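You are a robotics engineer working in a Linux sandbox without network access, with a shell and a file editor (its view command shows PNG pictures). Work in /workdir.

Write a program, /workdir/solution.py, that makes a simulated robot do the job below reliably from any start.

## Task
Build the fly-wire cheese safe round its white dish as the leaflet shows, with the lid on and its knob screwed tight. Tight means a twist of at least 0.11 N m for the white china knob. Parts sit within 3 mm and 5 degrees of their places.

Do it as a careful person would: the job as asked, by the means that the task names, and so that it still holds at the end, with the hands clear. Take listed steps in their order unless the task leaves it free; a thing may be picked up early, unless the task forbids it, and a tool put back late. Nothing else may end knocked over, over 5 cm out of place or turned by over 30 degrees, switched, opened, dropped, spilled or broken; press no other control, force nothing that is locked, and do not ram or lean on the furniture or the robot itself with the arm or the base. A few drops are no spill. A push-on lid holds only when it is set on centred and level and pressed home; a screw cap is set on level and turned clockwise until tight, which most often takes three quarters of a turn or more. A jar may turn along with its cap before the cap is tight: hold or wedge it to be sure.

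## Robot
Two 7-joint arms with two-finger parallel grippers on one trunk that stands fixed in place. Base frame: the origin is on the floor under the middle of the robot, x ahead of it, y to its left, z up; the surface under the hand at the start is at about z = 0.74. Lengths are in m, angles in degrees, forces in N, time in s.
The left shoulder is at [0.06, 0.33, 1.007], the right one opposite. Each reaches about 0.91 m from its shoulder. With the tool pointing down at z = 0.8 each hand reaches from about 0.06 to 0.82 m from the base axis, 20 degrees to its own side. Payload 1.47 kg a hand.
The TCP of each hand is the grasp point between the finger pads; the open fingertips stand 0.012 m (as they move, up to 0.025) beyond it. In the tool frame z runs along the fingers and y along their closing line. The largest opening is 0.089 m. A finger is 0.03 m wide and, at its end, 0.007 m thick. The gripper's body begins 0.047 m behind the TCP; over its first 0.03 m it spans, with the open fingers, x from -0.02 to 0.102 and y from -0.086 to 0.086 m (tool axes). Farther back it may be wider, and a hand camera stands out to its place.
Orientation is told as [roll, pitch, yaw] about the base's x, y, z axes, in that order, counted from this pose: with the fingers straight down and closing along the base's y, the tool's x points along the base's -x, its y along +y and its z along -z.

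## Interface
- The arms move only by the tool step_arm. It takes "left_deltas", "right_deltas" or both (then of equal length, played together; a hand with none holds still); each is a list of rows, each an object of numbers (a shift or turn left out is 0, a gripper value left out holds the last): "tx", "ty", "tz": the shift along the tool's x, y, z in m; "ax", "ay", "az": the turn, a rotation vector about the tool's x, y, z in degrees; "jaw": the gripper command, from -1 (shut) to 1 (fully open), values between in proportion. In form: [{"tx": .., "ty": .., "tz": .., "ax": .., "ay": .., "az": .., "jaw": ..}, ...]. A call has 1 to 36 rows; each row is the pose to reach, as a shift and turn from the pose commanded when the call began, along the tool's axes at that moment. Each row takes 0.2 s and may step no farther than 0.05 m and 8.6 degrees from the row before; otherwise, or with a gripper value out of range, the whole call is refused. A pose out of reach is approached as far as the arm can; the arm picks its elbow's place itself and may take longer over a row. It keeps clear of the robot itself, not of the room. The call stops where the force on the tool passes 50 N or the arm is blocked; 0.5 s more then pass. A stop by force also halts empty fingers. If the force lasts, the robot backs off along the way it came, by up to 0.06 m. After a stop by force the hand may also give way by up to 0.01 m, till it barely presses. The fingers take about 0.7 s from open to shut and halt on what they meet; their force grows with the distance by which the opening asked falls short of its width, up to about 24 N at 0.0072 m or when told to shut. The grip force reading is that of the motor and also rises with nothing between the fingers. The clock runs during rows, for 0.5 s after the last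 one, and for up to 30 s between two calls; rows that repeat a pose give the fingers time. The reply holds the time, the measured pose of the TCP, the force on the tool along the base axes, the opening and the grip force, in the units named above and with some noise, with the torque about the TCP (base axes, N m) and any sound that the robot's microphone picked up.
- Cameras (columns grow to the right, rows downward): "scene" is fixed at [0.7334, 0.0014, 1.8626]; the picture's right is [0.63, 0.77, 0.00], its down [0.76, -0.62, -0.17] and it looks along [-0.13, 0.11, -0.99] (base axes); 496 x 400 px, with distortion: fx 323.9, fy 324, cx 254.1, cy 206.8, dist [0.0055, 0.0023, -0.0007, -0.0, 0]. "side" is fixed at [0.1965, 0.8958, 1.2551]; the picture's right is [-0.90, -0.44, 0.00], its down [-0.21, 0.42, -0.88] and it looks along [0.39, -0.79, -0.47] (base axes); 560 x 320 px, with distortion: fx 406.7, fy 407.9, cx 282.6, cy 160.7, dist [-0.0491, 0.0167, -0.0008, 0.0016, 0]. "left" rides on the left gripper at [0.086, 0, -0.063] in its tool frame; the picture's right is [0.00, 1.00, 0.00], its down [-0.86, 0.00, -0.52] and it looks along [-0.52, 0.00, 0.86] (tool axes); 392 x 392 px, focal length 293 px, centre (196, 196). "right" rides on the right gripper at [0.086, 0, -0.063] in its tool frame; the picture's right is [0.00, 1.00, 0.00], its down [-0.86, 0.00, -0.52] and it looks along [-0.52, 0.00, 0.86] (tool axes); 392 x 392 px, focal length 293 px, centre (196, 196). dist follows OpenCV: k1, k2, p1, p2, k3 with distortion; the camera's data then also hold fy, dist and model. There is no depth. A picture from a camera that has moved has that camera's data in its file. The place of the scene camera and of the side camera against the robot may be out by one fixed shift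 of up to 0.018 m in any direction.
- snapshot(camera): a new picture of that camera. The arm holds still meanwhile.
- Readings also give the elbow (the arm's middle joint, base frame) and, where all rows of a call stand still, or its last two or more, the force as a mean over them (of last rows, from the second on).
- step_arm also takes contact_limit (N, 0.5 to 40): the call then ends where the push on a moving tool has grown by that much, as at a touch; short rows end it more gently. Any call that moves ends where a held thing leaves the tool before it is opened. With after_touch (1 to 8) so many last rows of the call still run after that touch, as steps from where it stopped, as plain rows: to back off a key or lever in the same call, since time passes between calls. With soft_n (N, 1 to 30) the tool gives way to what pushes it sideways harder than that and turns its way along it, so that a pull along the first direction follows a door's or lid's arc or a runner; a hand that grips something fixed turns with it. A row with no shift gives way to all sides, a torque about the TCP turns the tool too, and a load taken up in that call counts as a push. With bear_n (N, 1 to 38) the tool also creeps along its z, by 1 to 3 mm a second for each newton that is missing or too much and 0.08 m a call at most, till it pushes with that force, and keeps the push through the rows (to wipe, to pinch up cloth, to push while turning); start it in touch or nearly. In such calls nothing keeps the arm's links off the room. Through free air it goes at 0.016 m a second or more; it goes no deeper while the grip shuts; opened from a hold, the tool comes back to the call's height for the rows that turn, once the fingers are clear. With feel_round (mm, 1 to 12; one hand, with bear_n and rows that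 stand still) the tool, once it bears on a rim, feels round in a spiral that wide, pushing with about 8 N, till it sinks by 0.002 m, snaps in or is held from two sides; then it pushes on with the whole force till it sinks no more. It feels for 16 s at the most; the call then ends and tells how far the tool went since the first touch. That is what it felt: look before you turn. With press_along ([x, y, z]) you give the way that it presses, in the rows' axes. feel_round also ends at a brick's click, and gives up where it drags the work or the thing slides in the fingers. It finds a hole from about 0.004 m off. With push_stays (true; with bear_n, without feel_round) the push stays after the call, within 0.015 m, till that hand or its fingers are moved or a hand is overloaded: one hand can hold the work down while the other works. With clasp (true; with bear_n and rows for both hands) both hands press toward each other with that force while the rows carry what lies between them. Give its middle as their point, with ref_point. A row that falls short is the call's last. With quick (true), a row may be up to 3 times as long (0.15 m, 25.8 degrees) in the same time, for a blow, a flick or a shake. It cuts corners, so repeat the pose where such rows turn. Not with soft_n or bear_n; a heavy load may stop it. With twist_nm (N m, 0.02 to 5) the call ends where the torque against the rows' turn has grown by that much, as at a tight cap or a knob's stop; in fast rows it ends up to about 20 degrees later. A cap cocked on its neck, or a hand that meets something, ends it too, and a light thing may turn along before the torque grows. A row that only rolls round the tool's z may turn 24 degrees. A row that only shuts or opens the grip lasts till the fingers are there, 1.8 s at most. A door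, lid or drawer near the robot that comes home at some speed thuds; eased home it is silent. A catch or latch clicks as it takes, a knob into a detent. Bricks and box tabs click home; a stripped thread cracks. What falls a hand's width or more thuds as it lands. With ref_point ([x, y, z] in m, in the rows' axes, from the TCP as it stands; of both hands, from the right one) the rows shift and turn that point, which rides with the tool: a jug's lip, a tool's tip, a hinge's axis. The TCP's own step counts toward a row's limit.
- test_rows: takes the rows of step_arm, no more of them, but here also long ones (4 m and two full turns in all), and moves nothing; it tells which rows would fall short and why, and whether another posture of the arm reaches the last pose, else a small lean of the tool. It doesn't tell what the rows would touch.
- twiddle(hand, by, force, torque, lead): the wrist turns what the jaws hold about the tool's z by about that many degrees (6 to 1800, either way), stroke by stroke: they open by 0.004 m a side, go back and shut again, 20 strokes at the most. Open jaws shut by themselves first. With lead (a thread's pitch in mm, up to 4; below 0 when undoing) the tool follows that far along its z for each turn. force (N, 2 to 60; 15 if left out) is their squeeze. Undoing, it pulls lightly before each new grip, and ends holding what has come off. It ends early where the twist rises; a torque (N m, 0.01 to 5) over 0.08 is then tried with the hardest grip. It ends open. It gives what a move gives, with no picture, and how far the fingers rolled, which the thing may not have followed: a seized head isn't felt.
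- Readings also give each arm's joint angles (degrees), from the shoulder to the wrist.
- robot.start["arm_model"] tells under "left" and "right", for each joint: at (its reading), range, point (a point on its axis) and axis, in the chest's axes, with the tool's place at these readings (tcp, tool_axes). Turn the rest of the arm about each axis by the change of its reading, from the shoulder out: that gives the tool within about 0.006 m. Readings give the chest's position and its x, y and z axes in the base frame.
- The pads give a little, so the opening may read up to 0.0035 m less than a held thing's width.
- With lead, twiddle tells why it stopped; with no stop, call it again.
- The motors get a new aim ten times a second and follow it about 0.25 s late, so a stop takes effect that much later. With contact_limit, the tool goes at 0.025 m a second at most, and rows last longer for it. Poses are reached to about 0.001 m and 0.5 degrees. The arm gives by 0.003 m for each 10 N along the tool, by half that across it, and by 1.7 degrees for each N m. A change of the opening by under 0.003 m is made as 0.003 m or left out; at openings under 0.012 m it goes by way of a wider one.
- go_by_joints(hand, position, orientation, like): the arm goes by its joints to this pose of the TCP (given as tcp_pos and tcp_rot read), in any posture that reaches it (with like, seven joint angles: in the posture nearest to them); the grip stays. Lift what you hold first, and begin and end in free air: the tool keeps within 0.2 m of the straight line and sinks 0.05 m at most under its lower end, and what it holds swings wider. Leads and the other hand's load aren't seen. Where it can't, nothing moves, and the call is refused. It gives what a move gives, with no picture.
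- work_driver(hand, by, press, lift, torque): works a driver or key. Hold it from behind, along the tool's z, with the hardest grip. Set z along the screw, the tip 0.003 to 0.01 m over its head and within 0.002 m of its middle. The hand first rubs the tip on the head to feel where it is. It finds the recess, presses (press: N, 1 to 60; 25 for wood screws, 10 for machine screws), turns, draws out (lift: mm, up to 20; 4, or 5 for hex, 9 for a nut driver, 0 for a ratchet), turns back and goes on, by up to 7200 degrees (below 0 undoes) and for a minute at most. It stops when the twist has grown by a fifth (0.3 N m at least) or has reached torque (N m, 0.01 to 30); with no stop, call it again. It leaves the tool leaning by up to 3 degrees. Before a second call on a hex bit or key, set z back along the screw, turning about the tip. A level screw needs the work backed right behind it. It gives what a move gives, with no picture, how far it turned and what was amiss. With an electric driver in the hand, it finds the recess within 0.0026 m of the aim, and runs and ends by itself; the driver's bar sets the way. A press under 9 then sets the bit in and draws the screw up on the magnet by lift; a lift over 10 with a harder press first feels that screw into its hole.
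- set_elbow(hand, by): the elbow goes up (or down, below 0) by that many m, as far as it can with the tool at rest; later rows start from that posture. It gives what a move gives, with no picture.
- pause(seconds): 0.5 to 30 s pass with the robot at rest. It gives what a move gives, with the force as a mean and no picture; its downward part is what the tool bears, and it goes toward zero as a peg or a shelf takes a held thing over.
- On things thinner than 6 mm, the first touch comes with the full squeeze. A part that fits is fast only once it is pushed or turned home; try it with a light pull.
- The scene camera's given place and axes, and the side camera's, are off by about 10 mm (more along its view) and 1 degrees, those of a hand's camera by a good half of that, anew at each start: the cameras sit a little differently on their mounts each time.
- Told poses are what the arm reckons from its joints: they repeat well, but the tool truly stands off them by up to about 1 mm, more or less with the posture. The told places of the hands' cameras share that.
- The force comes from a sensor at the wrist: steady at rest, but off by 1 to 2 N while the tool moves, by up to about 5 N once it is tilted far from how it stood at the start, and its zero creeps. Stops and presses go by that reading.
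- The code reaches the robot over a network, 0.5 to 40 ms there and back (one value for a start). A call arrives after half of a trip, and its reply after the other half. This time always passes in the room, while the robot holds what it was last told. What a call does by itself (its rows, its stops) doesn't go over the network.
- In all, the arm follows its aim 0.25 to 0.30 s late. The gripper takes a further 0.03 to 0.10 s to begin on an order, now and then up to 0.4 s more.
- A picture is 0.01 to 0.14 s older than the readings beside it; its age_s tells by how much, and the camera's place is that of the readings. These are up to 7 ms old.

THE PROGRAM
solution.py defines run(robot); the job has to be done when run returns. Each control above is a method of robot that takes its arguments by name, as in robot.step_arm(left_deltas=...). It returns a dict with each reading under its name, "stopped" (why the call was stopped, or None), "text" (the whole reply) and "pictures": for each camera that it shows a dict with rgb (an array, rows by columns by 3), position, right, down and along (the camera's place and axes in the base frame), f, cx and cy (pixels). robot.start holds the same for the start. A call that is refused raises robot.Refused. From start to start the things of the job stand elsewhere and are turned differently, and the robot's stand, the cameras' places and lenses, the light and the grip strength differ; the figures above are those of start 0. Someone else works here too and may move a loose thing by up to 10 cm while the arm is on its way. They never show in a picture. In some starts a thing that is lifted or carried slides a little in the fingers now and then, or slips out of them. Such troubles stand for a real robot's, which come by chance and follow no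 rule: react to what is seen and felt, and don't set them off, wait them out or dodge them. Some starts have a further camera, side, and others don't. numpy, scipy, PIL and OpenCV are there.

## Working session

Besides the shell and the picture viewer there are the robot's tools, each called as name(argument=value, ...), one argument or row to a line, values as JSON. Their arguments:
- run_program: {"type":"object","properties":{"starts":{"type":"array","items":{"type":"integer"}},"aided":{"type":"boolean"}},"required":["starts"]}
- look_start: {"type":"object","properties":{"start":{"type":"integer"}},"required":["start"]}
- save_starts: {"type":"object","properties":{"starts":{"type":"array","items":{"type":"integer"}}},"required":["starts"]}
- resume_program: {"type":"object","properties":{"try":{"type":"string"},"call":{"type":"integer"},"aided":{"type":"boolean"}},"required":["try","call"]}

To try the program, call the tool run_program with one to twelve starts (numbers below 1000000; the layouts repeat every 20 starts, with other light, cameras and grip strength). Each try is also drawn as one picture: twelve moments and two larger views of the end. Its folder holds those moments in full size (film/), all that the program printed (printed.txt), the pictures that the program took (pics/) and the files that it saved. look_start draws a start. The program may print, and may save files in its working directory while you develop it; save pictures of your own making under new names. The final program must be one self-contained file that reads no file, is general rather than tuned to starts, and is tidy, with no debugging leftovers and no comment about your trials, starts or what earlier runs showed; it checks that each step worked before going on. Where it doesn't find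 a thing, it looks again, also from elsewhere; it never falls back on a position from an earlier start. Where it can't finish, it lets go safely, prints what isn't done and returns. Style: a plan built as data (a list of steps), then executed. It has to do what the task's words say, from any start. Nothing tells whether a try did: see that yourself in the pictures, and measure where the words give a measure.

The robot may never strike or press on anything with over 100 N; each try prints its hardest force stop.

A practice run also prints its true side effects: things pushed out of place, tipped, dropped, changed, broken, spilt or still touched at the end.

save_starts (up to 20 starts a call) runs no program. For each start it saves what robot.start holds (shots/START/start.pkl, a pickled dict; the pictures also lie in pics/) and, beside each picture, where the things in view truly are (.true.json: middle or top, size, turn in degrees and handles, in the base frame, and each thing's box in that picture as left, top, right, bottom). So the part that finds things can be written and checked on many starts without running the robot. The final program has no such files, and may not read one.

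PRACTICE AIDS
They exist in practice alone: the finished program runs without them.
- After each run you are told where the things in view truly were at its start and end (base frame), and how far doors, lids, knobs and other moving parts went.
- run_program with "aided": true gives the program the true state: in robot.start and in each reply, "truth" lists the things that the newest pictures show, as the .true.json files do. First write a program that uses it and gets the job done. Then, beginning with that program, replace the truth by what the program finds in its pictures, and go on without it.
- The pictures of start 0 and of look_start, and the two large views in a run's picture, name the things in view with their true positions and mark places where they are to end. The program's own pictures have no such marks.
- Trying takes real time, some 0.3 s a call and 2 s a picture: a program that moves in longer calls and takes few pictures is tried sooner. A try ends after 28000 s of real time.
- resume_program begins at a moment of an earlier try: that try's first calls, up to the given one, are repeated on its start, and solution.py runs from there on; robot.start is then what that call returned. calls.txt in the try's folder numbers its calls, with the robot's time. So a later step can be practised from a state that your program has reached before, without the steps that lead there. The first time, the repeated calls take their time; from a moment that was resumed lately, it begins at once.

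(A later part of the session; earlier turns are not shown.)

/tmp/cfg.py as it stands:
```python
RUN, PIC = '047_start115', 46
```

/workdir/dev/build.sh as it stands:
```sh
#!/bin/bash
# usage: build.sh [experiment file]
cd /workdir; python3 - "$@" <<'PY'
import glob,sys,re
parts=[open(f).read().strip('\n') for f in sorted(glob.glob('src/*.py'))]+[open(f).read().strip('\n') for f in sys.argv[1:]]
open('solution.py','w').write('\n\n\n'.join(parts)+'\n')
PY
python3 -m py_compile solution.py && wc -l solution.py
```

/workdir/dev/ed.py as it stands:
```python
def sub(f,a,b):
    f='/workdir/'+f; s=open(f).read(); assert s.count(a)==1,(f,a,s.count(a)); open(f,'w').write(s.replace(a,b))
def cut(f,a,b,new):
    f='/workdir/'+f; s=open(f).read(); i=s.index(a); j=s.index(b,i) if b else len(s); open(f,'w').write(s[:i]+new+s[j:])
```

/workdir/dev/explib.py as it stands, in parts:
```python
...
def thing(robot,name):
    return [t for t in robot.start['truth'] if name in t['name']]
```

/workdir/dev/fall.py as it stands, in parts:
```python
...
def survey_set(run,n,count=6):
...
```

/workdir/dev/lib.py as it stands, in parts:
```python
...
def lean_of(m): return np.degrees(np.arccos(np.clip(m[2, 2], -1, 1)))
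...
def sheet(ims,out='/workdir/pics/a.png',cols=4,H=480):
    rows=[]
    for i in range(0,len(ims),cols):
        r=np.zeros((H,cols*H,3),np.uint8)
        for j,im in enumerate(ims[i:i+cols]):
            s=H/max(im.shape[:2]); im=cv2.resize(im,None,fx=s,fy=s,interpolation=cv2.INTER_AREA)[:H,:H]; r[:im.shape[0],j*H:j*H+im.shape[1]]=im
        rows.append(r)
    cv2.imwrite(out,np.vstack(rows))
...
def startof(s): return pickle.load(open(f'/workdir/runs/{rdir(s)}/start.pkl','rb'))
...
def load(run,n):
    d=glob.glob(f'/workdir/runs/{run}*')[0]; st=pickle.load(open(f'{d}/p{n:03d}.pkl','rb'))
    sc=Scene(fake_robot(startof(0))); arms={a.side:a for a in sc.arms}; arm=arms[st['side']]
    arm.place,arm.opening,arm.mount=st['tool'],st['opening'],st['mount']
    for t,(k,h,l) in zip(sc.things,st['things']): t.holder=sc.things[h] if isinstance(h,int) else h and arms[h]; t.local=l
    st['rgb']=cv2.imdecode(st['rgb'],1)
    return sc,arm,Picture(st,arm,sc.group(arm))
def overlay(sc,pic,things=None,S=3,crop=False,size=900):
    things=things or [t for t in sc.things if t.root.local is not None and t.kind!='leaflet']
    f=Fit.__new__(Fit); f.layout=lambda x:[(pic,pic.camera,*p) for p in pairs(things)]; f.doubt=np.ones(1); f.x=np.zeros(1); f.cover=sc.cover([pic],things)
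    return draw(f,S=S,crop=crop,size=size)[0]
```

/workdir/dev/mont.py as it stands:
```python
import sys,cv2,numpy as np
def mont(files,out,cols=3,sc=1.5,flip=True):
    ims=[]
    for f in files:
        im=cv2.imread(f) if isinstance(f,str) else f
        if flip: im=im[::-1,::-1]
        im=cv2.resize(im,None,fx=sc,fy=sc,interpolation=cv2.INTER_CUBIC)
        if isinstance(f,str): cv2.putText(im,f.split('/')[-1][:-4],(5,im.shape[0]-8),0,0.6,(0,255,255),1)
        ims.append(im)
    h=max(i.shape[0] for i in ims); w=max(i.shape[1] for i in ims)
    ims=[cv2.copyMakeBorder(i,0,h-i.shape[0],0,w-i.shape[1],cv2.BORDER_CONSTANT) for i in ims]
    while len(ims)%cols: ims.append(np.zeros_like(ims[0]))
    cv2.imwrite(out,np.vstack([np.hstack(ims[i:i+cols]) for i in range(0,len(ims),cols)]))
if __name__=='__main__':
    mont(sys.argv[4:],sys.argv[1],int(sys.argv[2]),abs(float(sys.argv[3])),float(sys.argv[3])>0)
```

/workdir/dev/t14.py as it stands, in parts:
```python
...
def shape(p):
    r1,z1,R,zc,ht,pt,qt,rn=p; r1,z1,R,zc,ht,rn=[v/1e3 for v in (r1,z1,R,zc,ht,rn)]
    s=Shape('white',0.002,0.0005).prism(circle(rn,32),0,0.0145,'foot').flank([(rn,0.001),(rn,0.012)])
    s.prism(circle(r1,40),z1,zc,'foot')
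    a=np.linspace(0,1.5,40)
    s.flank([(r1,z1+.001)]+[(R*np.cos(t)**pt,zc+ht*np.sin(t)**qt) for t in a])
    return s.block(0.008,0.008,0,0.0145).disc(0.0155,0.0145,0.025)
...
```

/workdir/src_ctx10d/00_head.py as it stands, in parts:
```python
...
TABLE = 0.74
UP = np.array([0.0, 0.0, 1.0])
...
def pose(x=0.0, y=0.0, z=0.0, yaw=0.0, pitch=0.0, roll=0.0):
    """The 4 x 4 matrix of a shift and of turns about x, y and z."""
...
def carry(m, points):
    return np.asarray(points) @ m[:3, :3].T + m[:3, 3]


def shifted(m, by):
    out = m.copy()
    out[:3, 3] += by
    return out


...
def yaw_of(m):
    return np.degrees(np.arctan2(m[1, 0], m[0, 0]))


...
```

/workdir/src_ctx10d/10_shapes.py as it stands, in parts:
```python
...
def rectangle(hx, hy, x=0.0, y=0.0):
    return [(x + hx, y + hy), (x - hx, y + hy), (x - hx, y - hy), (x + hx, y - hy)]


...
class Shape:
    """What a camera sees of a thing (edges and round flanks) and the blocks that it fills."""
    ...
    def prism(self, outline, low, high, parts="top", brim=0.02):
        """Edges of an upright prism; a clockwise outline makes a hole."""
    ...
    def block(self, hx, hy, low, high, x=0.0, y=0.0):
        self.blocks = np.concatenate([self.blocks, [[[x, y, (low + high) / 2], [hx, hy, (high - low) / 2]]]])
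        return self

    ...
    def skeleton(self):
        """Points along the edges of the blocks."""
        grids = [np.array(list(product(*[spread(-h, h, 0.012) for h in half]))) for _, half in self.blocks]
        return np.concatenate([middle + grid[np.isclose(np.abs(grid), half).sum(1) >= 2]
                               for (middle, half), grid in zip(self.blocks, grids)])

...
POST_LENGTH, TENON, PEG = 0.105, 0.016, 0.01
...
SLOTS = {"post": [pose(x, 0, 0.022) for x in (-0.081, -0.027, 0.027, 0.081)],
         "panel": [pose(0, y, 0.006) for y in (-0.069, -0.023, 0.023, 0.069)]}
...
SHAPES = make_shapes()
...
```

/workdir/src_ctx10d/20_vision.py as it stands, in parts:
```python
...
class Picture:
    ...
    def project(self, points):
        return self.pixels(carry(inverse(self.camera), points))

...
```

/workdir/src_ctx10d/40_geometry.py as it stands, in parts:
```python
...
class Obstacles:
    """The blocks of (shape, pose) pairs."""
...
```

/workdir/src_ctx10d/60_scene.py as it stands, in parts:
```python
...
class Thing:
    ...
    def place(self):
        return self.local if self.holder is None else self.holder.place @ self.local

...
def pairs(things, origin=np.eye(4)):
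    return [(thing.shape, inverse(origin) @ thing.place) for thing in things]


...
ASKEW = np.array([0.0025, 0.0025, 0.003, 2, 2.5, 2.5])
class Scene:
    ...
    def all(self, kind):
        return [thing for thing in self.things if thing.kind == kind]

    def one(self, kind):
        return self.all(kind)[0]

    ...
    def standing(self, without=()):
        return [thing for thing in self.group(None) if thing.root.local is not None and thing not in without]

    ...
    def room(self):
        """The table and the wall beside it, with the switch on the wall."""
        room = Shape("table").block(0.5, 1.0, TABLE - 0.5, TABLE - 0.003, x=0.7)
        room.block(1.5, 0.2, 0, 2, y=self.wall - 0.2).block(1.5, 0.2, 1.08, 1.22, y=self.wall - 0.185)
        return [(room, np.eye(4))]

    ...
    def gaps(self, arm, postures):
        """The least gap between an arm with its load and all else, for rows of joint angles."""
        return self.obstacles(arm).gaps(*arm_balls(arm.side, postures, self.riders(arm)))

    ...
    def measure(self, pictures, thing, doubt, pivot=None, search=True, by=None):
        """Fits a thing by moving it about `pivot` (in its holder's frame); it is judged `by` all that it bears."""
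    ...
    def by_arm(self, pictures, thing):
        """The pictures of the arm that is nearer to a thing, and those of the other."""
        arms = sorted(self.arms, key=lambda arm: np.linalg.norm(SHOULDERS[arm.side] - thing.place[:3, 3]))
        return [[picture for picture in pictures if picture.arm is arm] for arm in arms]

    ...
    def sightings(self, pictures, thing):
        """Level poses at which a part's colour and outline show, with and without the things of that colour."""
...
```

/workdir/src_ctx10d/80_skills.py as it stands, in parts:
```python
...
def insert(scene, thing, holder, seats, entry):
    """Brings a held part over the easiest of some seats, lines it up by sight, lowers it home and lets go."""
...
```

```bash
cd /workdir; wc -l runs/051_start117/calls.txt runs/051_start128/calls.txt; head -5 runs/051_start117/calls.txt | cut -c1-200; tail -5 runs/051_start117/calls.txt | cut -c1-200; ls runs/051_start117/pics | tail -8; cat dev/restore.py dev/exp.sh; cat dev/mock.py
```

```text
  479 runs/051_start117/calls.txt
  286 runs/051_start128/calls.txt
  765 total
1 1.0 s step_arm
2 4.4 s go_by_joints
3 8.4 s go_by_joints
4 9.4 s pause
5 9.4 s snapshot
475 758.8 s go_by_joints
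476 762.3 s go_by_joints
477 763.3 s pause
478 763.3 s snapshot
479 767.0 s go_by_joints
517_right.json
517_right.png
520_right.json
520_right.png
524_right.json
524_right.png
529_left.json
529_left.png
def restore(robot, run, n):
    """The scene as it was at picture n of a run."""
    import glob
    d = glob.glob(f'/workdir/runs/{run}*')[0]; sc = Scene(robot); arms = {a.side: a for a in sc.arms}
    for k in range(7, n + 1):
        st = pickle.load(open(f'{d}/p{k:03d}.pkl', 'rb')); arms[st['side']].mount = st['mount']
    for t, (k, h, l) in zip(sc.things, st['things']):
        t.holder = sc.things[h] if isinstance(h, int) else h and arms[h]; t.local = l
        how = HANDLING.get(t.kind)
        if how and isinstance(t.holder, Thing) and t.holder.kind == how.holder:
            t.seat = int(np.argmin([apart(s, l)[0] for s in how.seats]))
        if t.kind in KIT: sc.homes[t] = pose(*t.place[:2, 3], TABLE, yaw_of(t.place))
    S = pickle.load(open('/workdir/dev/scenes.pkl', 'rb'))[int(d.split('start')[-1]) % 20]
    for k, p in S['places'].items(): sc.homes[sc.one(k)] = p
    sc.table, sc.wall, sc.calibrated = S['table'], S['wall'], True; turn_parking_outward(sc)
    return sc
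#!/bin/bash
# exp.sh experiment run pic
cd /workdir; echo "RUN, PIC = '$2', $3" > /tmp/cfg.py; dev/build.sh dev/dbg.py dev/restore.py /tmp/cfg.py dev/$1.py; grep snapshot runs/$2/calls.txt | sed -n "$3p"
"""Kinematic mock: the planner on the surveyed layouts, with perfect sight."""
from lib import *
import lib
SC=pickle.load(open('scenes.pkl','rb'))
class Refused(Exception): pass
def setq(a,q): a.joints=np.array(q,float); a.place=a.aim=link_frames(a.side,a.joints)[-1][0]
def play(a,rows,goal,**o):
    if 'jaw' in rows[0]:
        w=(rows[0]['jaw']+1)/2*WIDEST; a.opening=w if w>0 else CUR['width']; return True
    if len(rows)>1 and set(rows[0])=={'az','tz'}:
        a.joints=a.joints+np.eye(7)[6]*SENSES[a.side][6]*rows[-1]['az']; a.place=a.aim=goal; CUR['turn']+=rows[-1]['az']>200; return CUR['turn']<9 or bool(a.joints.__setitem__(6,0))
    a.torque=np.array([0,0,.3])
    q,sp=solve(a.side,goal)
    if sp[0]<0: LOG.append(f'UNREACH{sp[0]:.3f}')
    if np.abs(q[0]-a.joints).max()>60 and CUR['turn']==0: LOG.append('JUMP')
    a.joints=q[0]; a.place=a.aim=goal; a.stopped=None; return True
def swing(a,q):
    sc=CUR['scene']; g=sc.obstacles(a).gaps(*arm_balls(a.side,np.linspace(a.joints,q,30),sc.riders(a)))
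    if g.min()<0.004: LOG.append(f'<gap {g.min()*1e3:.0f} at {g.argmin()} {a.place[:3,3].round(2)}->{link_frames(a.side,q)[-1][0,:3,3].round(2)}>')
    CUR['gap']=min(CUR['gap'],g.min()); CUR['n']+=1; setq(a,q)
Arm.play=play; Arm.swing=swing
Scene.look=lambda *a:None; lib.line_up=lambda *a,**k:None; lib.observe=lambda *a:None; lib.measure_in_hand=lambda *a,**k:None; lib.check_seated=lambda *a:None; lib.survey=lambda *a:None
def grooves(pic,post):
    T=min(CUR['T']['post'],key=lambda p:np.linalg.norm((p-post.place)[:2,3])); k=round((yaw_of(T)-yaw_of(post.place))/90); post.local=post.local@pose(yaw=90*k)
lib.find_grooves=grooves
_take=lib.take
def take(scene,thing,chooser):
    CUR['width']=HANDLING[thing.kind].width; last=[]
    def ch(): last[:]=chooser(); return last
    arm,grip=_take(scene,thing,ch); t=180-lean_of(grip)
    LOG.append(f"{thing.kind[:2]}{arm.side[0].upper()}{last[0]:.1f}"+(f"/{t:.0f}" if t>1 and thing.kind!='dish' else '')); return arm,grip
lib.take=take
_sh=lib.shove
def shove(scene,h,place):
    d=(place-h.root.place)[:2,3]*100; LOG.append(f"[{d[0]:.0f},{d[1]:.0f},{(yaw_of(place)-yaw_of(h.root.place)+180)%360-180:.0f}]"); _sh(scene,h,place)
lib.shove=shove
def lower(arm,thing,goal,entry):
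    arm.slide(shifted(arm.aim,(goal[2,3]-thing.place[2,3])*UP)); return 0
lib.lower=lower
LOG=[];CUR={}
def go(s,change=None):
    r=fake_robot(startof(s)); r.Refused=Refused; sc=Scene(r); LOG.clear(); CUR.update(scene=sc,gap=1,n=0,T=truth(s),turn=0); t0=time.time()
    for k,p in SC[s]['places'].items(): sc.one(k).local=p; sc.homes[sc.one(k)]=p
    sc.table,sc.wall=SC[s]['table'],SC[s]['wall']; turn_parking_outward(sc)
    for a in sc.arms: setq(a,a.parking)
    if change: change(sc)
    for title,action,*args in PLAN[1:]:
        try: action(sc,*args)
        except Trouble as e: LOG.append(f'FAIL {title}: {e}'); break
    print(s,f"park{sc.arms[1].parking[0]:.0f}",*LOG,f"gap {CUR['gap']*1e3:.0f} n{CUR['n']} {time.time()-t0:.0f}s",flush=True); return sc
if __name__=='__main__':
    for s in map(int,sys.argv[1:]) if sys.argv[1:] else range(20): go(s)
```

```bash
cd /workdir; cat dev/expI.py dev/expJ.py dev/expK.py dev/expM.py| cut -c1-220; cat runs/025_start84/printed.txt; grep -n "slipped" -B12 runs/025_start84/log.txt | cut -c1-170 | head -40
```

```text
def run(robot):
    sc = restore(robot, RUN, PIC); arm = next(a for a in sc.arms if held(sc, a)); thing = held(sc, arm); base = sc.one('base')
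    how = HANDLING['panel']; local = min([s @ u for s in how.seats for u in how.turns], key=lambda s: apart(base.place @ s, thing.place)[0] + apart(base.place @ s, thing.place)[1] / 100)
    guides = [post for post in sc.all("post") if np.linalg.norm((post.local - local)[:2, 3]) < 0.11]
    near = np.sign(thing.local[0, 0])
    def over(h, dx=0, dy=0, yaw=0): return shifted(base.place @ local @ pose(near * dx * 1e-3, dy * 1e-3, 0, yaw), (POST_LENGTH + h) * UP) @ inverse(thing.local)
    line_up(sc, thing, guides, False)
    for off in [(0, 0), (1.2, 0), (-1.2, 0), (0, 1.2), (0, -1.2), (0, 0, 1), (-2, 0), (2, 0), (0, 2.2), (-3, 0), (3, 0), (0, -1.5, 1.5), (0, 0)]:
        arm.slide(over(0.02), 0.015); arm.slide(over(0.005), 0.005, contact_limit=5); before = thing.local
        line_up(sc, thing, guides, True); print('   change', p6(inverse(before) @ thing.local))
        arm.slide(over(0.003, *off)); f0, t0 = arm.force, arm.torque; R = (base.place @ local)[:3, :3] * (near, near, 1); out = []
        for h in (-0.004, -0.008):
            ok = arm.slide(shifted(arm.aim, (h - (thing.place[2, 3] - 0.762 - POST_LENGTH)) * UP), 0.002, contact_limit=3)
            out += [ok, f"{(thing.place[2, 3] - 0.762 - POST_LENGTH) * 1e3:.1f}", (arm.force - f0) @ R, ((arm.torque - t0) @ R * 1e3).astype(int)]
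            if not ok: break
        print(off, *out)
        arm.slide(shifted(arm.aim, 0.025 * UP), 0.006)
def save(name, pic): cv2.imwrite(name + '.png', pic.rgb[:, :, ::-1])
def run(robot):
    sc = restore(robot, RUN, PIC); np.set_printoptions(precision=1, suppress=True, linewidth=200)
    p = nearest_first(sc.all('panel'))[0]
    goal = pose(0.55, 0.52, TABLE, 90)
    pick_up(sc, p, lambda: np.array([goal, goal @ pose(yaw=180)]), True); arm = p.holder
    goal = min((goal, goal @ pose(yaw=180)), key=lambda g: seat_costs(sc, arm, p, g[None], p.local[None], 0)[0, 0])
    travel(sc, arm, shifted(goal, 0.02 * UP) @ inverse(p.local))
    lean = pose(0.55, 0.52, TABLE + 0.004, 0, 25) @ pose(yaw=yaw_of(goal))
    arm.slide(lean @ inverse(p.local)); arm.jaws(0.08); arm.slide(shifted(arm.aim, 0.1 * UP))
    p.put(None, pose(0.55, 0.52, TABLE + 0.003, 0, 90) @ pose(yaw=yaw_of(goal)))
    travel(sc, arm, view_pose(arm.mount, (0.6, 0.52, TABLE), 0.3, 0, 20)); pic = sc.look(arm); save('a', pic)
    f = sc.measure([pic], p, [0.01, 0.01, 0, 5, 0, 0], pose(*carry(p.place, (0, 0, 0.05))))
    f = sc.measure([pic], p, [0.003, 0.003, 0, 2, 0, 0], pose(*carry(p.place, (0, 0, 0.05)))); print('fit', f.support, f.count, p6(p.place))
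    up = np.sign(p.place[2, 1]); arm.jaws(0.03)
    for x in (0.0, 0.0605):
        tool = pose(*carry(p.place, (x, 0, 0.052))[:2], TABLE + 0.0253, yaw_of(p.place) + 90) @ DOWN
        tool = min((tool, tool @ pose(yaw=180)), key=lambda t: abs(solve('left', t)[0][0, 6]))
        travel(sc, arm, shifted(tool, 0.03 * UP)); save(f'b{x}', sc.look(arm)); arm.slide(shifted(tool, 0.012 * UP))
        ok = arm.slide(shifted(tool, -0.003 * UP), 0.001, contact_limit=2); arm.rest()
        print(x, ok, 'tip above table', (arm.place[2, 3] - 0.0253 - TABLE) * 1e3, arm.force)
        if x == 0: arm.slide(shifted(tool, 0.03 * UP))
    arm.jaws(0); print('width', arm.opening * 1e3, arm.force); save('c', sc.look(arm))
    arm.slide(shifted(arm.aim, 0.04 * UP), 0.004); print('lifted', arm.opening * 1e3, arm.force, arm.torque * 100, arm.stopped); save('d', sc.look(arm))
    cv2.imwrite('e.png', robot.snapshot(camera='scene')['pictures']['scene']['rgb'][:, :, ::-1])
def run(robot):
    sc = Scene(robot); DROP['rng'] = np.random.default_rng(int(abs(robot.start['left_tcp_pos'][0]) * 1e4) + 1)
    for step in PLAN[:4]: carry_out(robot, sc, *step)
    gone = []
    for kind, drop in (('post', 0), ('post', 1), ('post', 1), ('post', 1), ('panel', 1), ('panel', 1)):
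        DROP['want'] = lambda t: drop
        try: fit_part(sc, kind)
        except Trouble as e:
            t = [t for t in sc.all(kind) if t.holder is None]
            if not t: print('other', e); break
            sc.things.remove(t[0]); gone += t
            sc.things += gone; [survey_pictures(sc, a) for a in sc.arms]; say('SURVEY', kind, DBG['n'] - 5); sc.things = [t for t in sc.things if t not in gone]
    clear_hands(sc)
def run(robot):
    sc = restore(robot, RUN, PIC)
    for t in sc.all('panel'):
        if t.holder is None: t.fallen = True
    survey(sc)
    for step in [s for s in PLAN if 'slide panel' in s[0]][1:3]:
        print(step[0], carry_out(robot, sc, *step))
slide panel 2 into the grooves: the panel has slipped out of the fingers
The cheese safe is built and its knob is tight.
236-301   insert 
237-302    p35 base 0.84/560 [ 0.1 -0.2 -0.1]
238-302    p35 base 0.84/560 [ 0.1 -0.2 -0.1]
239-302    p35 base 0.84/560 [ 0.1 -0.2 -0.1]
240-302    p35 panel 0.98/111 [-0.4  0.2  0.3 -0.   0.  -0. ]
241-302   check_seated 
242-302 == slide panel 2 into the grooves
243-310    p36 panel_rack 0.76/449 [-0.6 -1.  -0. ]
244-310    p36 panel_rack 0.75/449 [-0.6 -1.  -0. ]
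245-310    p36 panel_rack 0.76/449 [-0.6 -1.  -0. ]
246-316   take panel left tilt 0 w=5.5 at [481.6  46.7] q=[ 32.  15.   1. 119.  -0.  46. 125.]
247-321    stop l stopped (left hand): the held thing left the tool; the commanded pose  [ 485.1    5.4 1016.6] F [ 0.7 -0.5  0.3] heard: thud
248:321   insert RAISED Trouble('the panel has slipped out of the fingers')
```

```bash
cd /workdir; sed -n 246,300p runs/025_start84/log.txt | cut -c1-170; grep -n "==" runs/025_start84/log.txt | tail -9; cat dev/fall.py dev/fall5.py | cut -c1-250
```

```text
316   take panel left tilt 0 w=5.5 at [481.6  46.7] q=[ 32.  15.   1. 119.  -0.  46. 125.]
321    stop l stopped (left hand): the held thing left the tool; the commanded pose  [ 485.1    5.4 1016.6] F [ 0.7 -0.5  0.3] heard: thud
321   insert RAISED Trouble('the panel has slipped out of the fingers')
354    p40 base 0.91/1784 [-0.2  0.3  0.1]
354    p40 base 0.91/1784 [-0.2  0.3  0.1]
354    p40 base 0.91/1784 [-0.2  0.3  0.1]
354    p40 frame 0.99/439 [-0.2  0.7  0. ]
354    p40 lid 0.66/383 [ 0.2 -1.9  0. ]
354    p40 lid 0.76/382 [-0.1  0.8  0.2]
354    p40 lid 0.76/382 [-0.2  0.8  0.2]
354    p37 panel_rack 0.87/1218 [-0.6  0.4  0.1]
354    p37 panel_rack 0.88/1218 [-0.6  0.4  0.1]
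354    p37 panel_rack 0.88/1218 [-0.6  0.4  0.1]
354    p37 post_rack 0.99/153 [0.3 0.7 0.2]
354    p40 knob 0.97/38 [-0.4  0.5  0. ]
354    p40 panel 0.18/353 [-0.6 -0.5  0. ]
354    p40 panel 0.22/336 [-0.1 -4.7 -0.9]
354    p40 panel 0.30/464 [14.4 10.7 12.9]
354    p37 panel 0.37/320 [ 2.6 -0.8  0.8]
354    p37 panel 0.37/304 [ 2.5 -1.1  1.8]
354    p37 panel 0.51/333 [15.3 -3.1 11.6]
354    p40 panel 0.21/414 [ 1.3  0.6 -0.6]
354    p40 panel 0.23/460 [-11.  -2.  -1.]
354    p40 panel 0.24/527 [-17.7 -16.6   6.1]
354    p37 panel 0.37/268 [ 1.7 -1.9  0.7]
354    p37 panel 0.42/301 [ 0.9 -2.8 -0.4]
354    p37 panel 0.43/324 [12.4 -5.5  4.7]
354    p40 panel 0.13/416 [-2.  -0.6  0.3]
354    p40 panel 0.25/431 [-2.1  3.9  5.8]
354    p40 panel 0.30/464 [ -9.9 -12.    7. ]
354    p37 panel 0.35/279 [1.6 0.8 0.2]
354    p37 panel 0.32/276 [1.6 1.6 0.6]
354    p37 panel 0.53/328 [7.7 3.7 5.5]
354    p37 panel 0.47/289 [-0.8 -0.2  1.1]
354    p37 panel 0.46/290 [-0.6 -0.2  1.2]
354    p37 panel 0.69/370 [-3.6  6.5  6.7]
354   survey 
354 == slide panel 2 into the grooves
368    p43 panel 0.19/185 [ 0.6 -0.9 -0.1]
368    p43 panel 0.55/193 [ 6.1 -2.4  0.2]
368    p43 panel 0.55/193 [ 6.1 -2.4  0.2]
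371    p44 panel 0.53/185 [ 0.2 -0.3 -0.3]
371    p44 panel 0.53/185 [ 0.2 -0.3 -0.3]
371    p44 panel 0.53/185 [ 0.2 -0.3 -0.3]
376   take panel left tilt 0 w=5.3 at [482.2  31.8] q=[ 35.  19.   1. 115.  -1.  47. -60.]
385    p45 base 0.85/596 [0.  0.3 0.1]
385    p45 base 0.85/597 [0.  0.3 0.1]
385    p45 base 0.85/596 [0.  0.3 0.1]
385    p45 panel@hand 0.42/126 [ 0.3 -0.7  0.2  0.7 -0.1]
385    p45 panel@hand 0.55/133 [0.3 4.5 0.2 2.7 0. ]
385    p45 panel@hand 0.84/123 [  0.  -17.6   0.2   0.5  -0.3]
385    p45 panel@hand 0.55/134 [ 0.3 -0.2  0.2  2.4 -0. ]
385    p45 panel@hand 0.45/156 [ 0.2  0.2  0.2  1.6 -0.1]
385    p45 panel@hand 0.45/164 [ 0.1 -0.1  0.2  1.  -0.2]
385   measure_in_hand panel True p45 [  -7.8    0.5   84.4    0.3 -179.5    0.4]
242:302 == slide panel 2 into the grooves
283:354 == slide panel 2 into the grooves
320:402 == slide panel 3 into the grooves
349:437 == slide panel 4 into the grooves
383:472 == set the top frame on the pegs
422:507 == put the lid on
465:545 == set the knob on its stud
506:578 == screw the knob tight
538:725 == take the hands clear
from lib import *
import os,re
def cases(runs=('033','034','035','036','037')):
    out=[]
    for r in runs:
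        d=glob.glob(f'/workdir/runs/{r}*')[0]
        lines=open(d+'/log.txt').read().split('\n'); last=0
        for i,l in enumerate(lines):
            if 'DROPPED' in l:
                ns=[int(m.group(1)) for m in (re.search(r' p(\d+) ',x) for x in lines[:i]) if m]
                n=max(ns)+1
                while pickle.load(open(f'{d}/p{n:03d}.pkl','rb'))['tool'][2,3]<1.1: n+=1
                out.append((r,l.split()[-1],n))
    return out
def survey_set(run,n,count=6):
    sc,arm,pic=load(run,n); pics=[]
    d=glob.glob(f'/workdir/runs/{run}*')[0]; arms={a.side:a for a in sc.arms}
    for k in range(n,n+count):
        st=pickle.load(open(f'{d}/p{k:03d}.pkl','rb')); a=arms[st['side']]
        if st['tool'][2,3]<1.1: break
        a.place,a.opening,a.mount=st['tool'],st['opening'],st['mount']; st['rgb']=cv2.imdecode(st['rgb'],1)
        pics.append(Picture(st,a,[]))
    return sc,pics
if __name__=='__main__':
    for r,k,n in cases():
        sc,pics=survey_set(r,n); print(r,k,n,len(pics),sc.one(k).holder, sc.one(k).local[:3,3])
from fall import *
def p6(m): return np.r_[(m[:3, 3]-TABLE*UP) * 1e3, yaw_of(m), lean_of(m)].round(1)
C=cases(('033','034','035','036','037','038','039','040','041'))+[('025_start84','panel',37),('025_start103','post',22),('028_start109','dish',0),('028_start114','lid',0),('026_start79','frame',0),('025_start77','dish',0)]
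_m=Scene.measure; best=[]
def measure(self,p,t,d,*a,**k):
    f=_m(self,p,t,d,*a,**k)
    if t.fallen: best.append((round(f.support,2),f.count))
    return f
Scene.measure=measure
for r,k,n in C:
    if len(sys.argv)>1 and k not in sys.argv[1:]: continue
    if n==0:
        d=glob.glob(f'/workdir/runs/{r}*')[0]; n=7
        while pickle.load(open(f'{d}/p{n:03d}.pkl','rb'))['tool'][2,3]<1.15 or not any(kk==k and h is None for kk,h,l in pickle.load(open(f'{d}/p{n:03d}.pkl','rb'))['things']): n+=1
    sc,pics=survey_set(r,n); thing=next(t for t in sc.all(k) if t.holder is None); thing.fallen=True; t0=time.time(); best.clear()
    miss=sc.search(pics); print(r,k,n,len(pics),miss,p6(thing.local),thing.fallen,"best %.2f flat %.2f"%(max(best)[0],best[-1][0]),len(best),'t',round(time.time()-t0,1))
```

View /workdir/runs/025_start84/film.png

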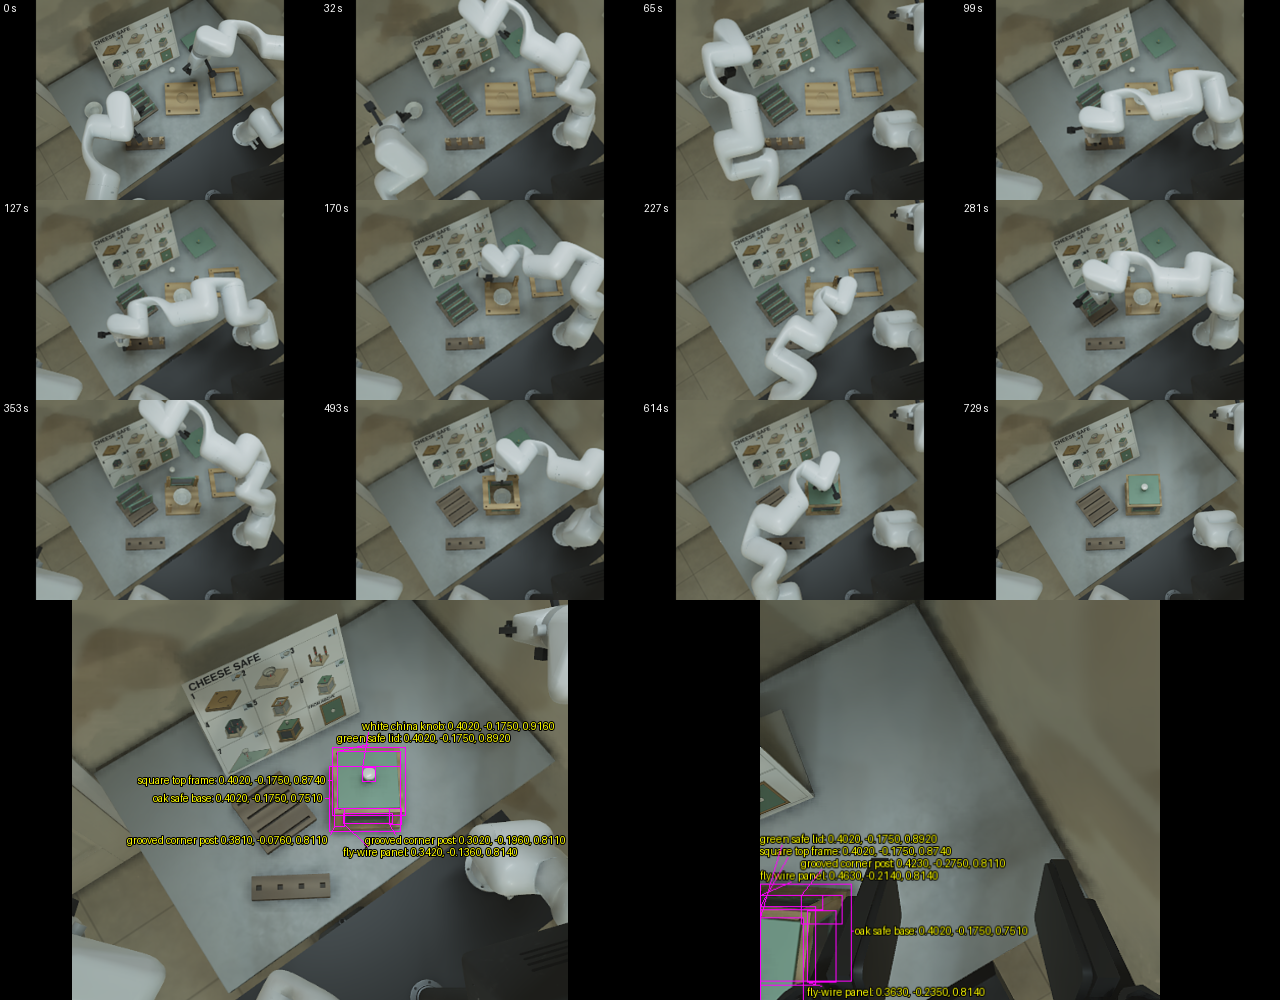

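```bash
cd /workdir; ls -d runs/029* runs/03[0-2]*; for d in runs/029* runs/03[0-2]*; do cat $d/printed.txt; grep SURVEY $d/log.txt; done; cd dev; cat > /tmp/v.py <<'E'
from lib import *
ims=[]
for r in ('029','030','031','032'):
    d=glob.glob(f'/workdir/runs/{r}*')[0]; f=sorted(glob.glob(d+'/film/*'))[-1]; im=cv2.imread(f); print(im.shape); ims.append(im)
sheet(ims,cols=2,H=640)
E
PYTHONPATH=. python3 /tmp/v.py
```

```text
runs/029_start101
runs/030_start106
runs/031_start116
runs/032_start104
DROPPED post at share 0.67, foot [0.637, 0.084, 0.158]
DROPPED post at share 0.39, foot [0.555, 0.155, 0.185]
DROPPED post at share 0.43, foot [0.584, 0.095, 0.173]
DROPPED panel at share 0.76, foot [0.65, 0.006, 0.154]
DROPPED panel at share 0.41, foot [0.642, 0.059, 0.107]
193 SURVEY post 22
246 SURVEY post 30
303 SURVEY post 39
354 SURVEY panel 47
404 SURVEY panel 55
DROPPED post at share 0.08, foot [0.503, 0.179, 0.07]
DROPPED post at share 0.27, foot [0.536, 0.105, 0.074]
DROPPED post at share 0.72, foot [0.642, 0.035, 0.1]
DROPPED panel at share 0.74, foot [0.641, -0.022, 0.14]
DROPPED panel at share 0.06, foot [0.64, 0.126, 0.058]
172 SURVEY post 20
222 SURVEY post 28
277 SURVEY post 37
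330 SURVEY panel 45
379 SURVEY panel 53
DROPPED post at share 0.82, foot [0.669, 0.019, 0.105]
DROPPED post at share 0.27, foot [0.58, 0.119, 0.18]
DROPPED post at share 0.84, foot [0.676, 0.015, 0.063]
DROPPED panel at share 0.30, foot [0.659, 0.052, 0.102]
DROPPED panel at share 0.31, foot [0.676, 0.055, 0.101]
199 SURVEY post 22
249 SURVEY post 30
306 SURVEY post 39
357 SURVEY panel 47
406 SURVEY panel 55
DROPPED post at share 0.22, foot [0.384, 0.159, 0.182]
DROPPED post at share 0.17, foot [0.304, 0.095, 0.18]
other the post_rack is not where it was
180 SURVEY post 21
233 SURVEY post 30Traceback (most recent call last):
  File "/tmp/v.py", line 1, in <module>
    from lib import *
  File "/workdir/dev/lib.py", line 2, in <module>
    for _f in sorted(glob.glob('/workdir/src/*.py')): exec(compile(open(_f).read(),_f,'exec'))
                                                      ~~~~^^^^^^^^^^^^^^^^^^^^^^^^^^^^^^^^^^^^
  File "/workdir/src/00_head.py", line 9, in <module>
    import cv2
ModuleNotFoundError: No module named 'cv2'
```

View /workdir/pics/a.png

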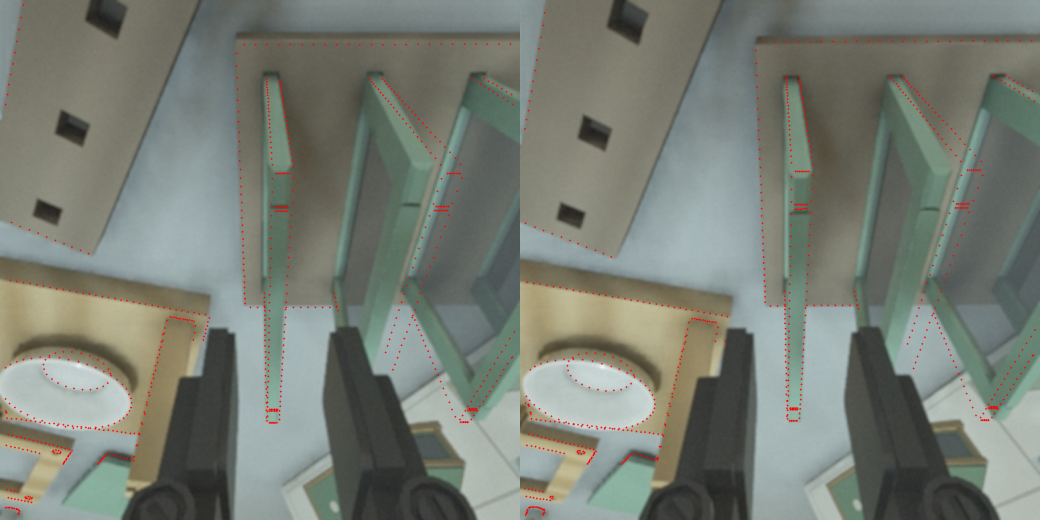

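```bash
cd /workdir/dev; cp /tmp/v.py v2.py; python3 v2.py
```

```text
(400, 640, 3)
(400, 640, 3)
(400, 640, 3)
(400, 640, 3)
```

View /workdir/pics/a.png

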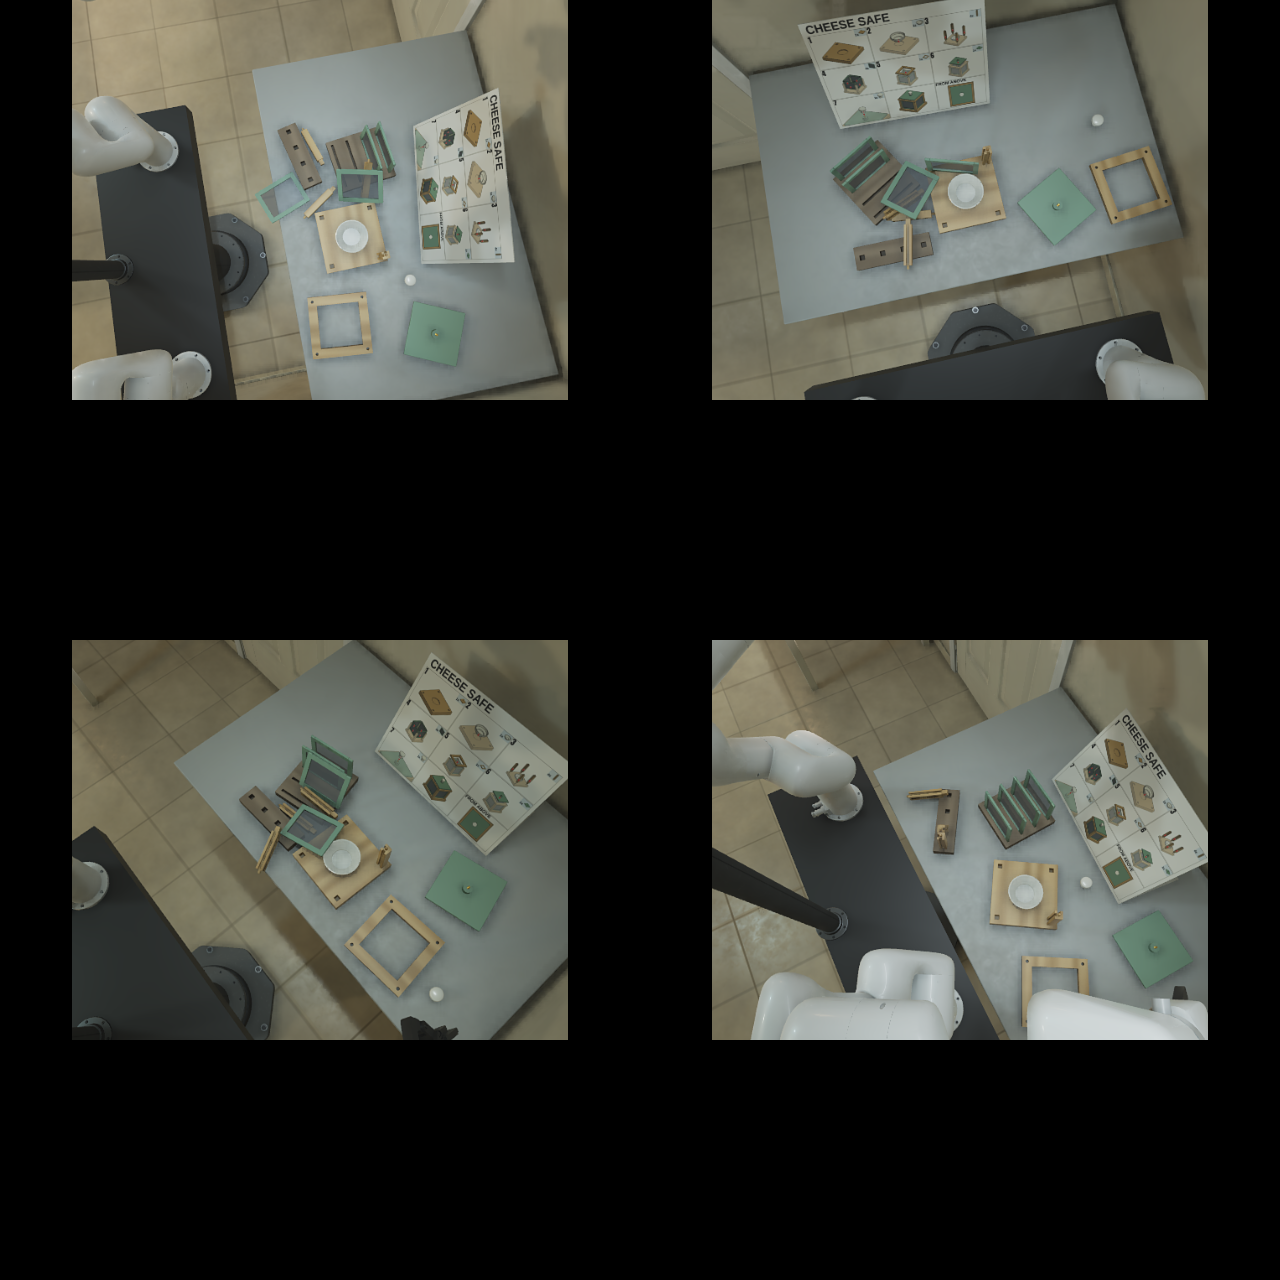

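```bash
cd /workdir; cp -r src src_ctx11a; cd dev; python3 - <<'E'
from lib import *
r=startof(0)
for s in ('left','right'):
    m=r['arm_model'][s]; js=m['joints'] if isinstance(m,dict) and 'joints' in m else m
    print(s,[j['range'] for j in js] if isinstance(js,list) else list(js.keys()))
SC=pickle.load(open('scenes.pkl','rb')); print([ (np.round(SC[s]['table'][0],2).tolist(),np.round(SC[s]['table'][1],2).tolist()) for s in range(0,20,3)])
E
cat > lp1.py <<'E'
from fall import *
def p6(m): return np.r_[(m[:3, 3]-TABLE*UP) * 1e3, yaw_of(m), lean_of(m)].round(0)
def lying(parts):
    half=0.01
    s=Shape("oak",0.003,0.0002).prism(rectangle(POST_LENGTH/2,half),0,2*half,parts).block(POST_LENGTH/2,half,0,2*half)
    s.spacing=0.001
    for length,r,sign in ((TENON,0.0058,-1),(PEG,0.003,1)):
        x=sign*(POST_LENGTH+length)/2
        s.prism(rectangle(length/2,r,x),half-r,half+r*(sign<0),'top').block(length/2,r,half-r,half+r,x)
    return s
C=[('025_start103',22),('029',22),('030',20),('031',22),('032',21),('029',30),('030',28),('031',30),('032',30)]
if __name__=='__main__':
  ims=[]
  for r,n in C:
    sc,pics=survey_set(r,n); thing=[t for t in sc.all('post') if t.holder is None][0]; thing.fallen=True
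    thing.kind='lying'; thing.shape=lying(sys.argv[1]); t0=time.time()
    spots=list(sc.sightings(pics,thing)); res=[]
    others=sc.standing([thing]); points=thing.shape.skeleton(); around=Obstacles(pairs(others)+sc.room()); rises=np.arange(-.15,.2,.004)[:,None]*UP
    for spot,flip,lean in product(spots,(0,180),(0,20,-20)):
        start=spot@pose(yaw=flip,pitch=lean)@pose(*-points.mean(0))
        clear=around.gaps(carry(start,points)+rises[:,None],0)>0
        thing.local=shifted(start,rises[clear.argmax()])
        for d in (2*ASKEW,ASKEW): fit=sc.measure(sc.by_arm(pics,thing)[0],thing,d)
        res.append((round(fit.support,2),fit.count,thing.local))
    res.sort(key=lambda r:-r[0]); print(r,n,round(time.time()-t0),[p6(s)[:4].tolist() for s in spots[:3]])
    for s,c,m in res[:5]: print('    ',s,c,p6(m))
    thing.local=res[0][2]; pic=min(sc.by_arm(pics,thing)[0],key=lambda p:np.linalg.norm(p.project(thing.place[:3,3])-196))
    im=overlay(sc,pic,[thing],S=4,size=2000); c=(pic.project(thing.place[:3,3])*4).astype(int); im=np.pad(im,((240,240),(240,240),(0,0)))
    ims.append(im[c[1]:c[1]+480,c[0]:c[0]+480])
  sheet(ims,cols=3,H=400)
E
python3 lp1.py "top foot sides"
```

```text
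left ['at', 'range', 'point', 'axis', 'slides', 'tcp', 'tool_axes']
right ['at', 'range', 'point', 'axis', 'slides', 'tcp', 'tool_axes']
[([0.39, -0.48], [0.98, 0.58]), ([0.39, -0.58], [0.99, 0.48]), ([0.34, -0.58], [0.97, 0.48]), ([0.39, -0.63], [0.99, 0.44]), ([0.39, -0.63], [0.99, 0.44]), ([0.44, -0.48], [0.98, 0.59]), ([0.44, -0.53], [0.99, 0.54])]
025_start103 22 16 [[842.0, 484.0, 150.0, 90.0], [390.0, -536.0, 125.0, 0.0], [390.0, -528.0, 150.0, 0.0]]
     0.61 298 [ 589. -247.   35.   88.   22.]
     0.6 249 [ 448. -246.   -0.  -90.    4.]
     0.57 294 [ 588. -254.   43.  -90.    9.]
     0.57 359 [ 592. -245.   32.  -90.   30.]
     0.53 307 [ 589. -238.   42.   88.   22.]Traceback (most recent call last):
  File "/workdir/dev/lp1.py", line 15, in <module>
    sc,pics=survey_set(r,n); thing=[t for t in sc.all('post') if t.holder is None][0]; thing.fallen=True
                                   ~~~~~~~~~~~~~~~~~~~~~~~~~~~~~~~~~~~~~~~~~~~~~~~^^^
IndexError: list index out of range
```

View /workdir/pics/a.png

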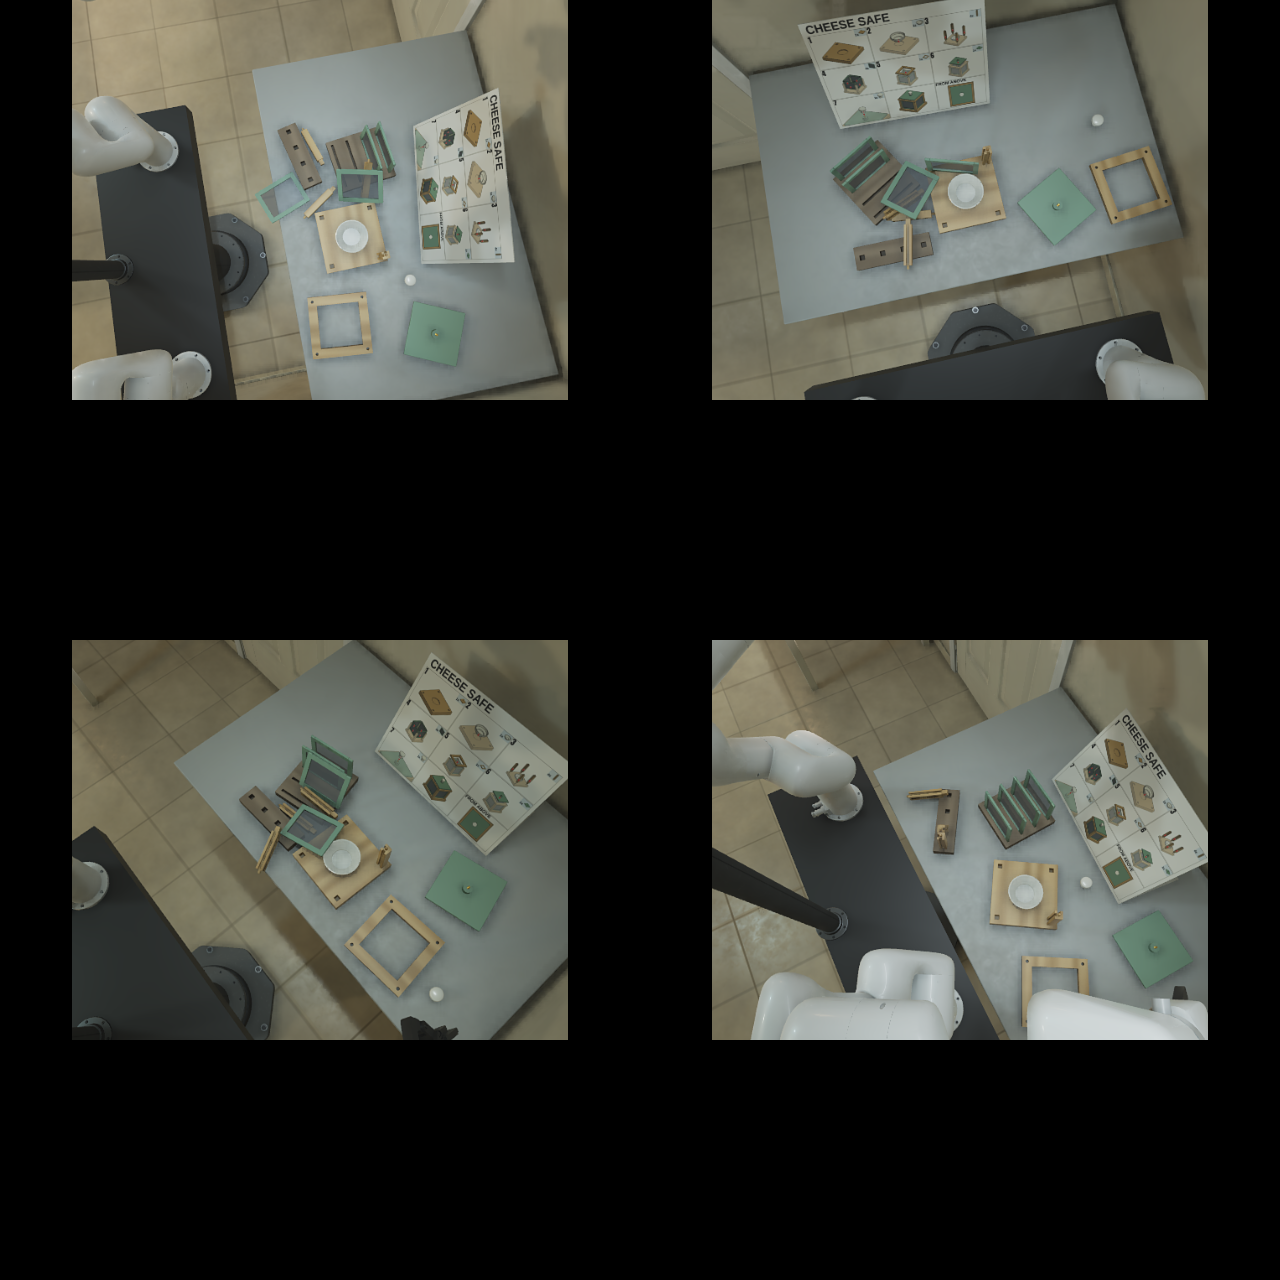

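```bash
cd /workdir; python3 - <<'E'
import sys; sys.path.insert(0,'dev')
from ed import *
sub('dev/lib.py',"    for t,(k,h,l) in zip(sc.things,st['things']): t.holder=","    for t,(k,h,l) in zip(sc.things,st['things']): t.kind,t.shape=k,SHAPES[k]; t.rack=sc.one(k.split('_')[-1]+'_rack') if k.split('_')[-1] in SLOTS else None; t.holder=")
E
cd dev; cat > v2.py <<'E'
from fall import *
ims=[]
for r,n in [('025_start103',22),('029',22),('030',20),('031',22),('032',21),('029',30),('030',28),('031',30),('032',30)]:
    sc,pics=survey_set(r,n); print(r,len(pics)); ims.append((255*(pics[1].rgb[:,:,::-1]/255.)**.7).astype(np.uint8))
sheet(ims,cols=3,H=392)
E
python3 v2.py; python3 -c "
from lib import *
print(startof(0)['arm_model']['left']['range'],startof(0)['arm_model']['right']['range'])"
```

```text
025_start103 6
029 6
030 6
031 6
032 6
029 6
030 6
031 6
032 6
[[-175.0, 175.0], [-116.0, 118.0], [-175.0, 175.0], [-3.0, 181.0], [-175.0, 175.0], [-95.0, 178.0], [-175.0, 175.0]] [[-175.0, 175.0], [-116.0, 118.0], [-175.0, 175.0], [-3.0, 181.0], [-175.0, 175.0], [-95.0, 178.0], [-175.0, 175.0]]
```

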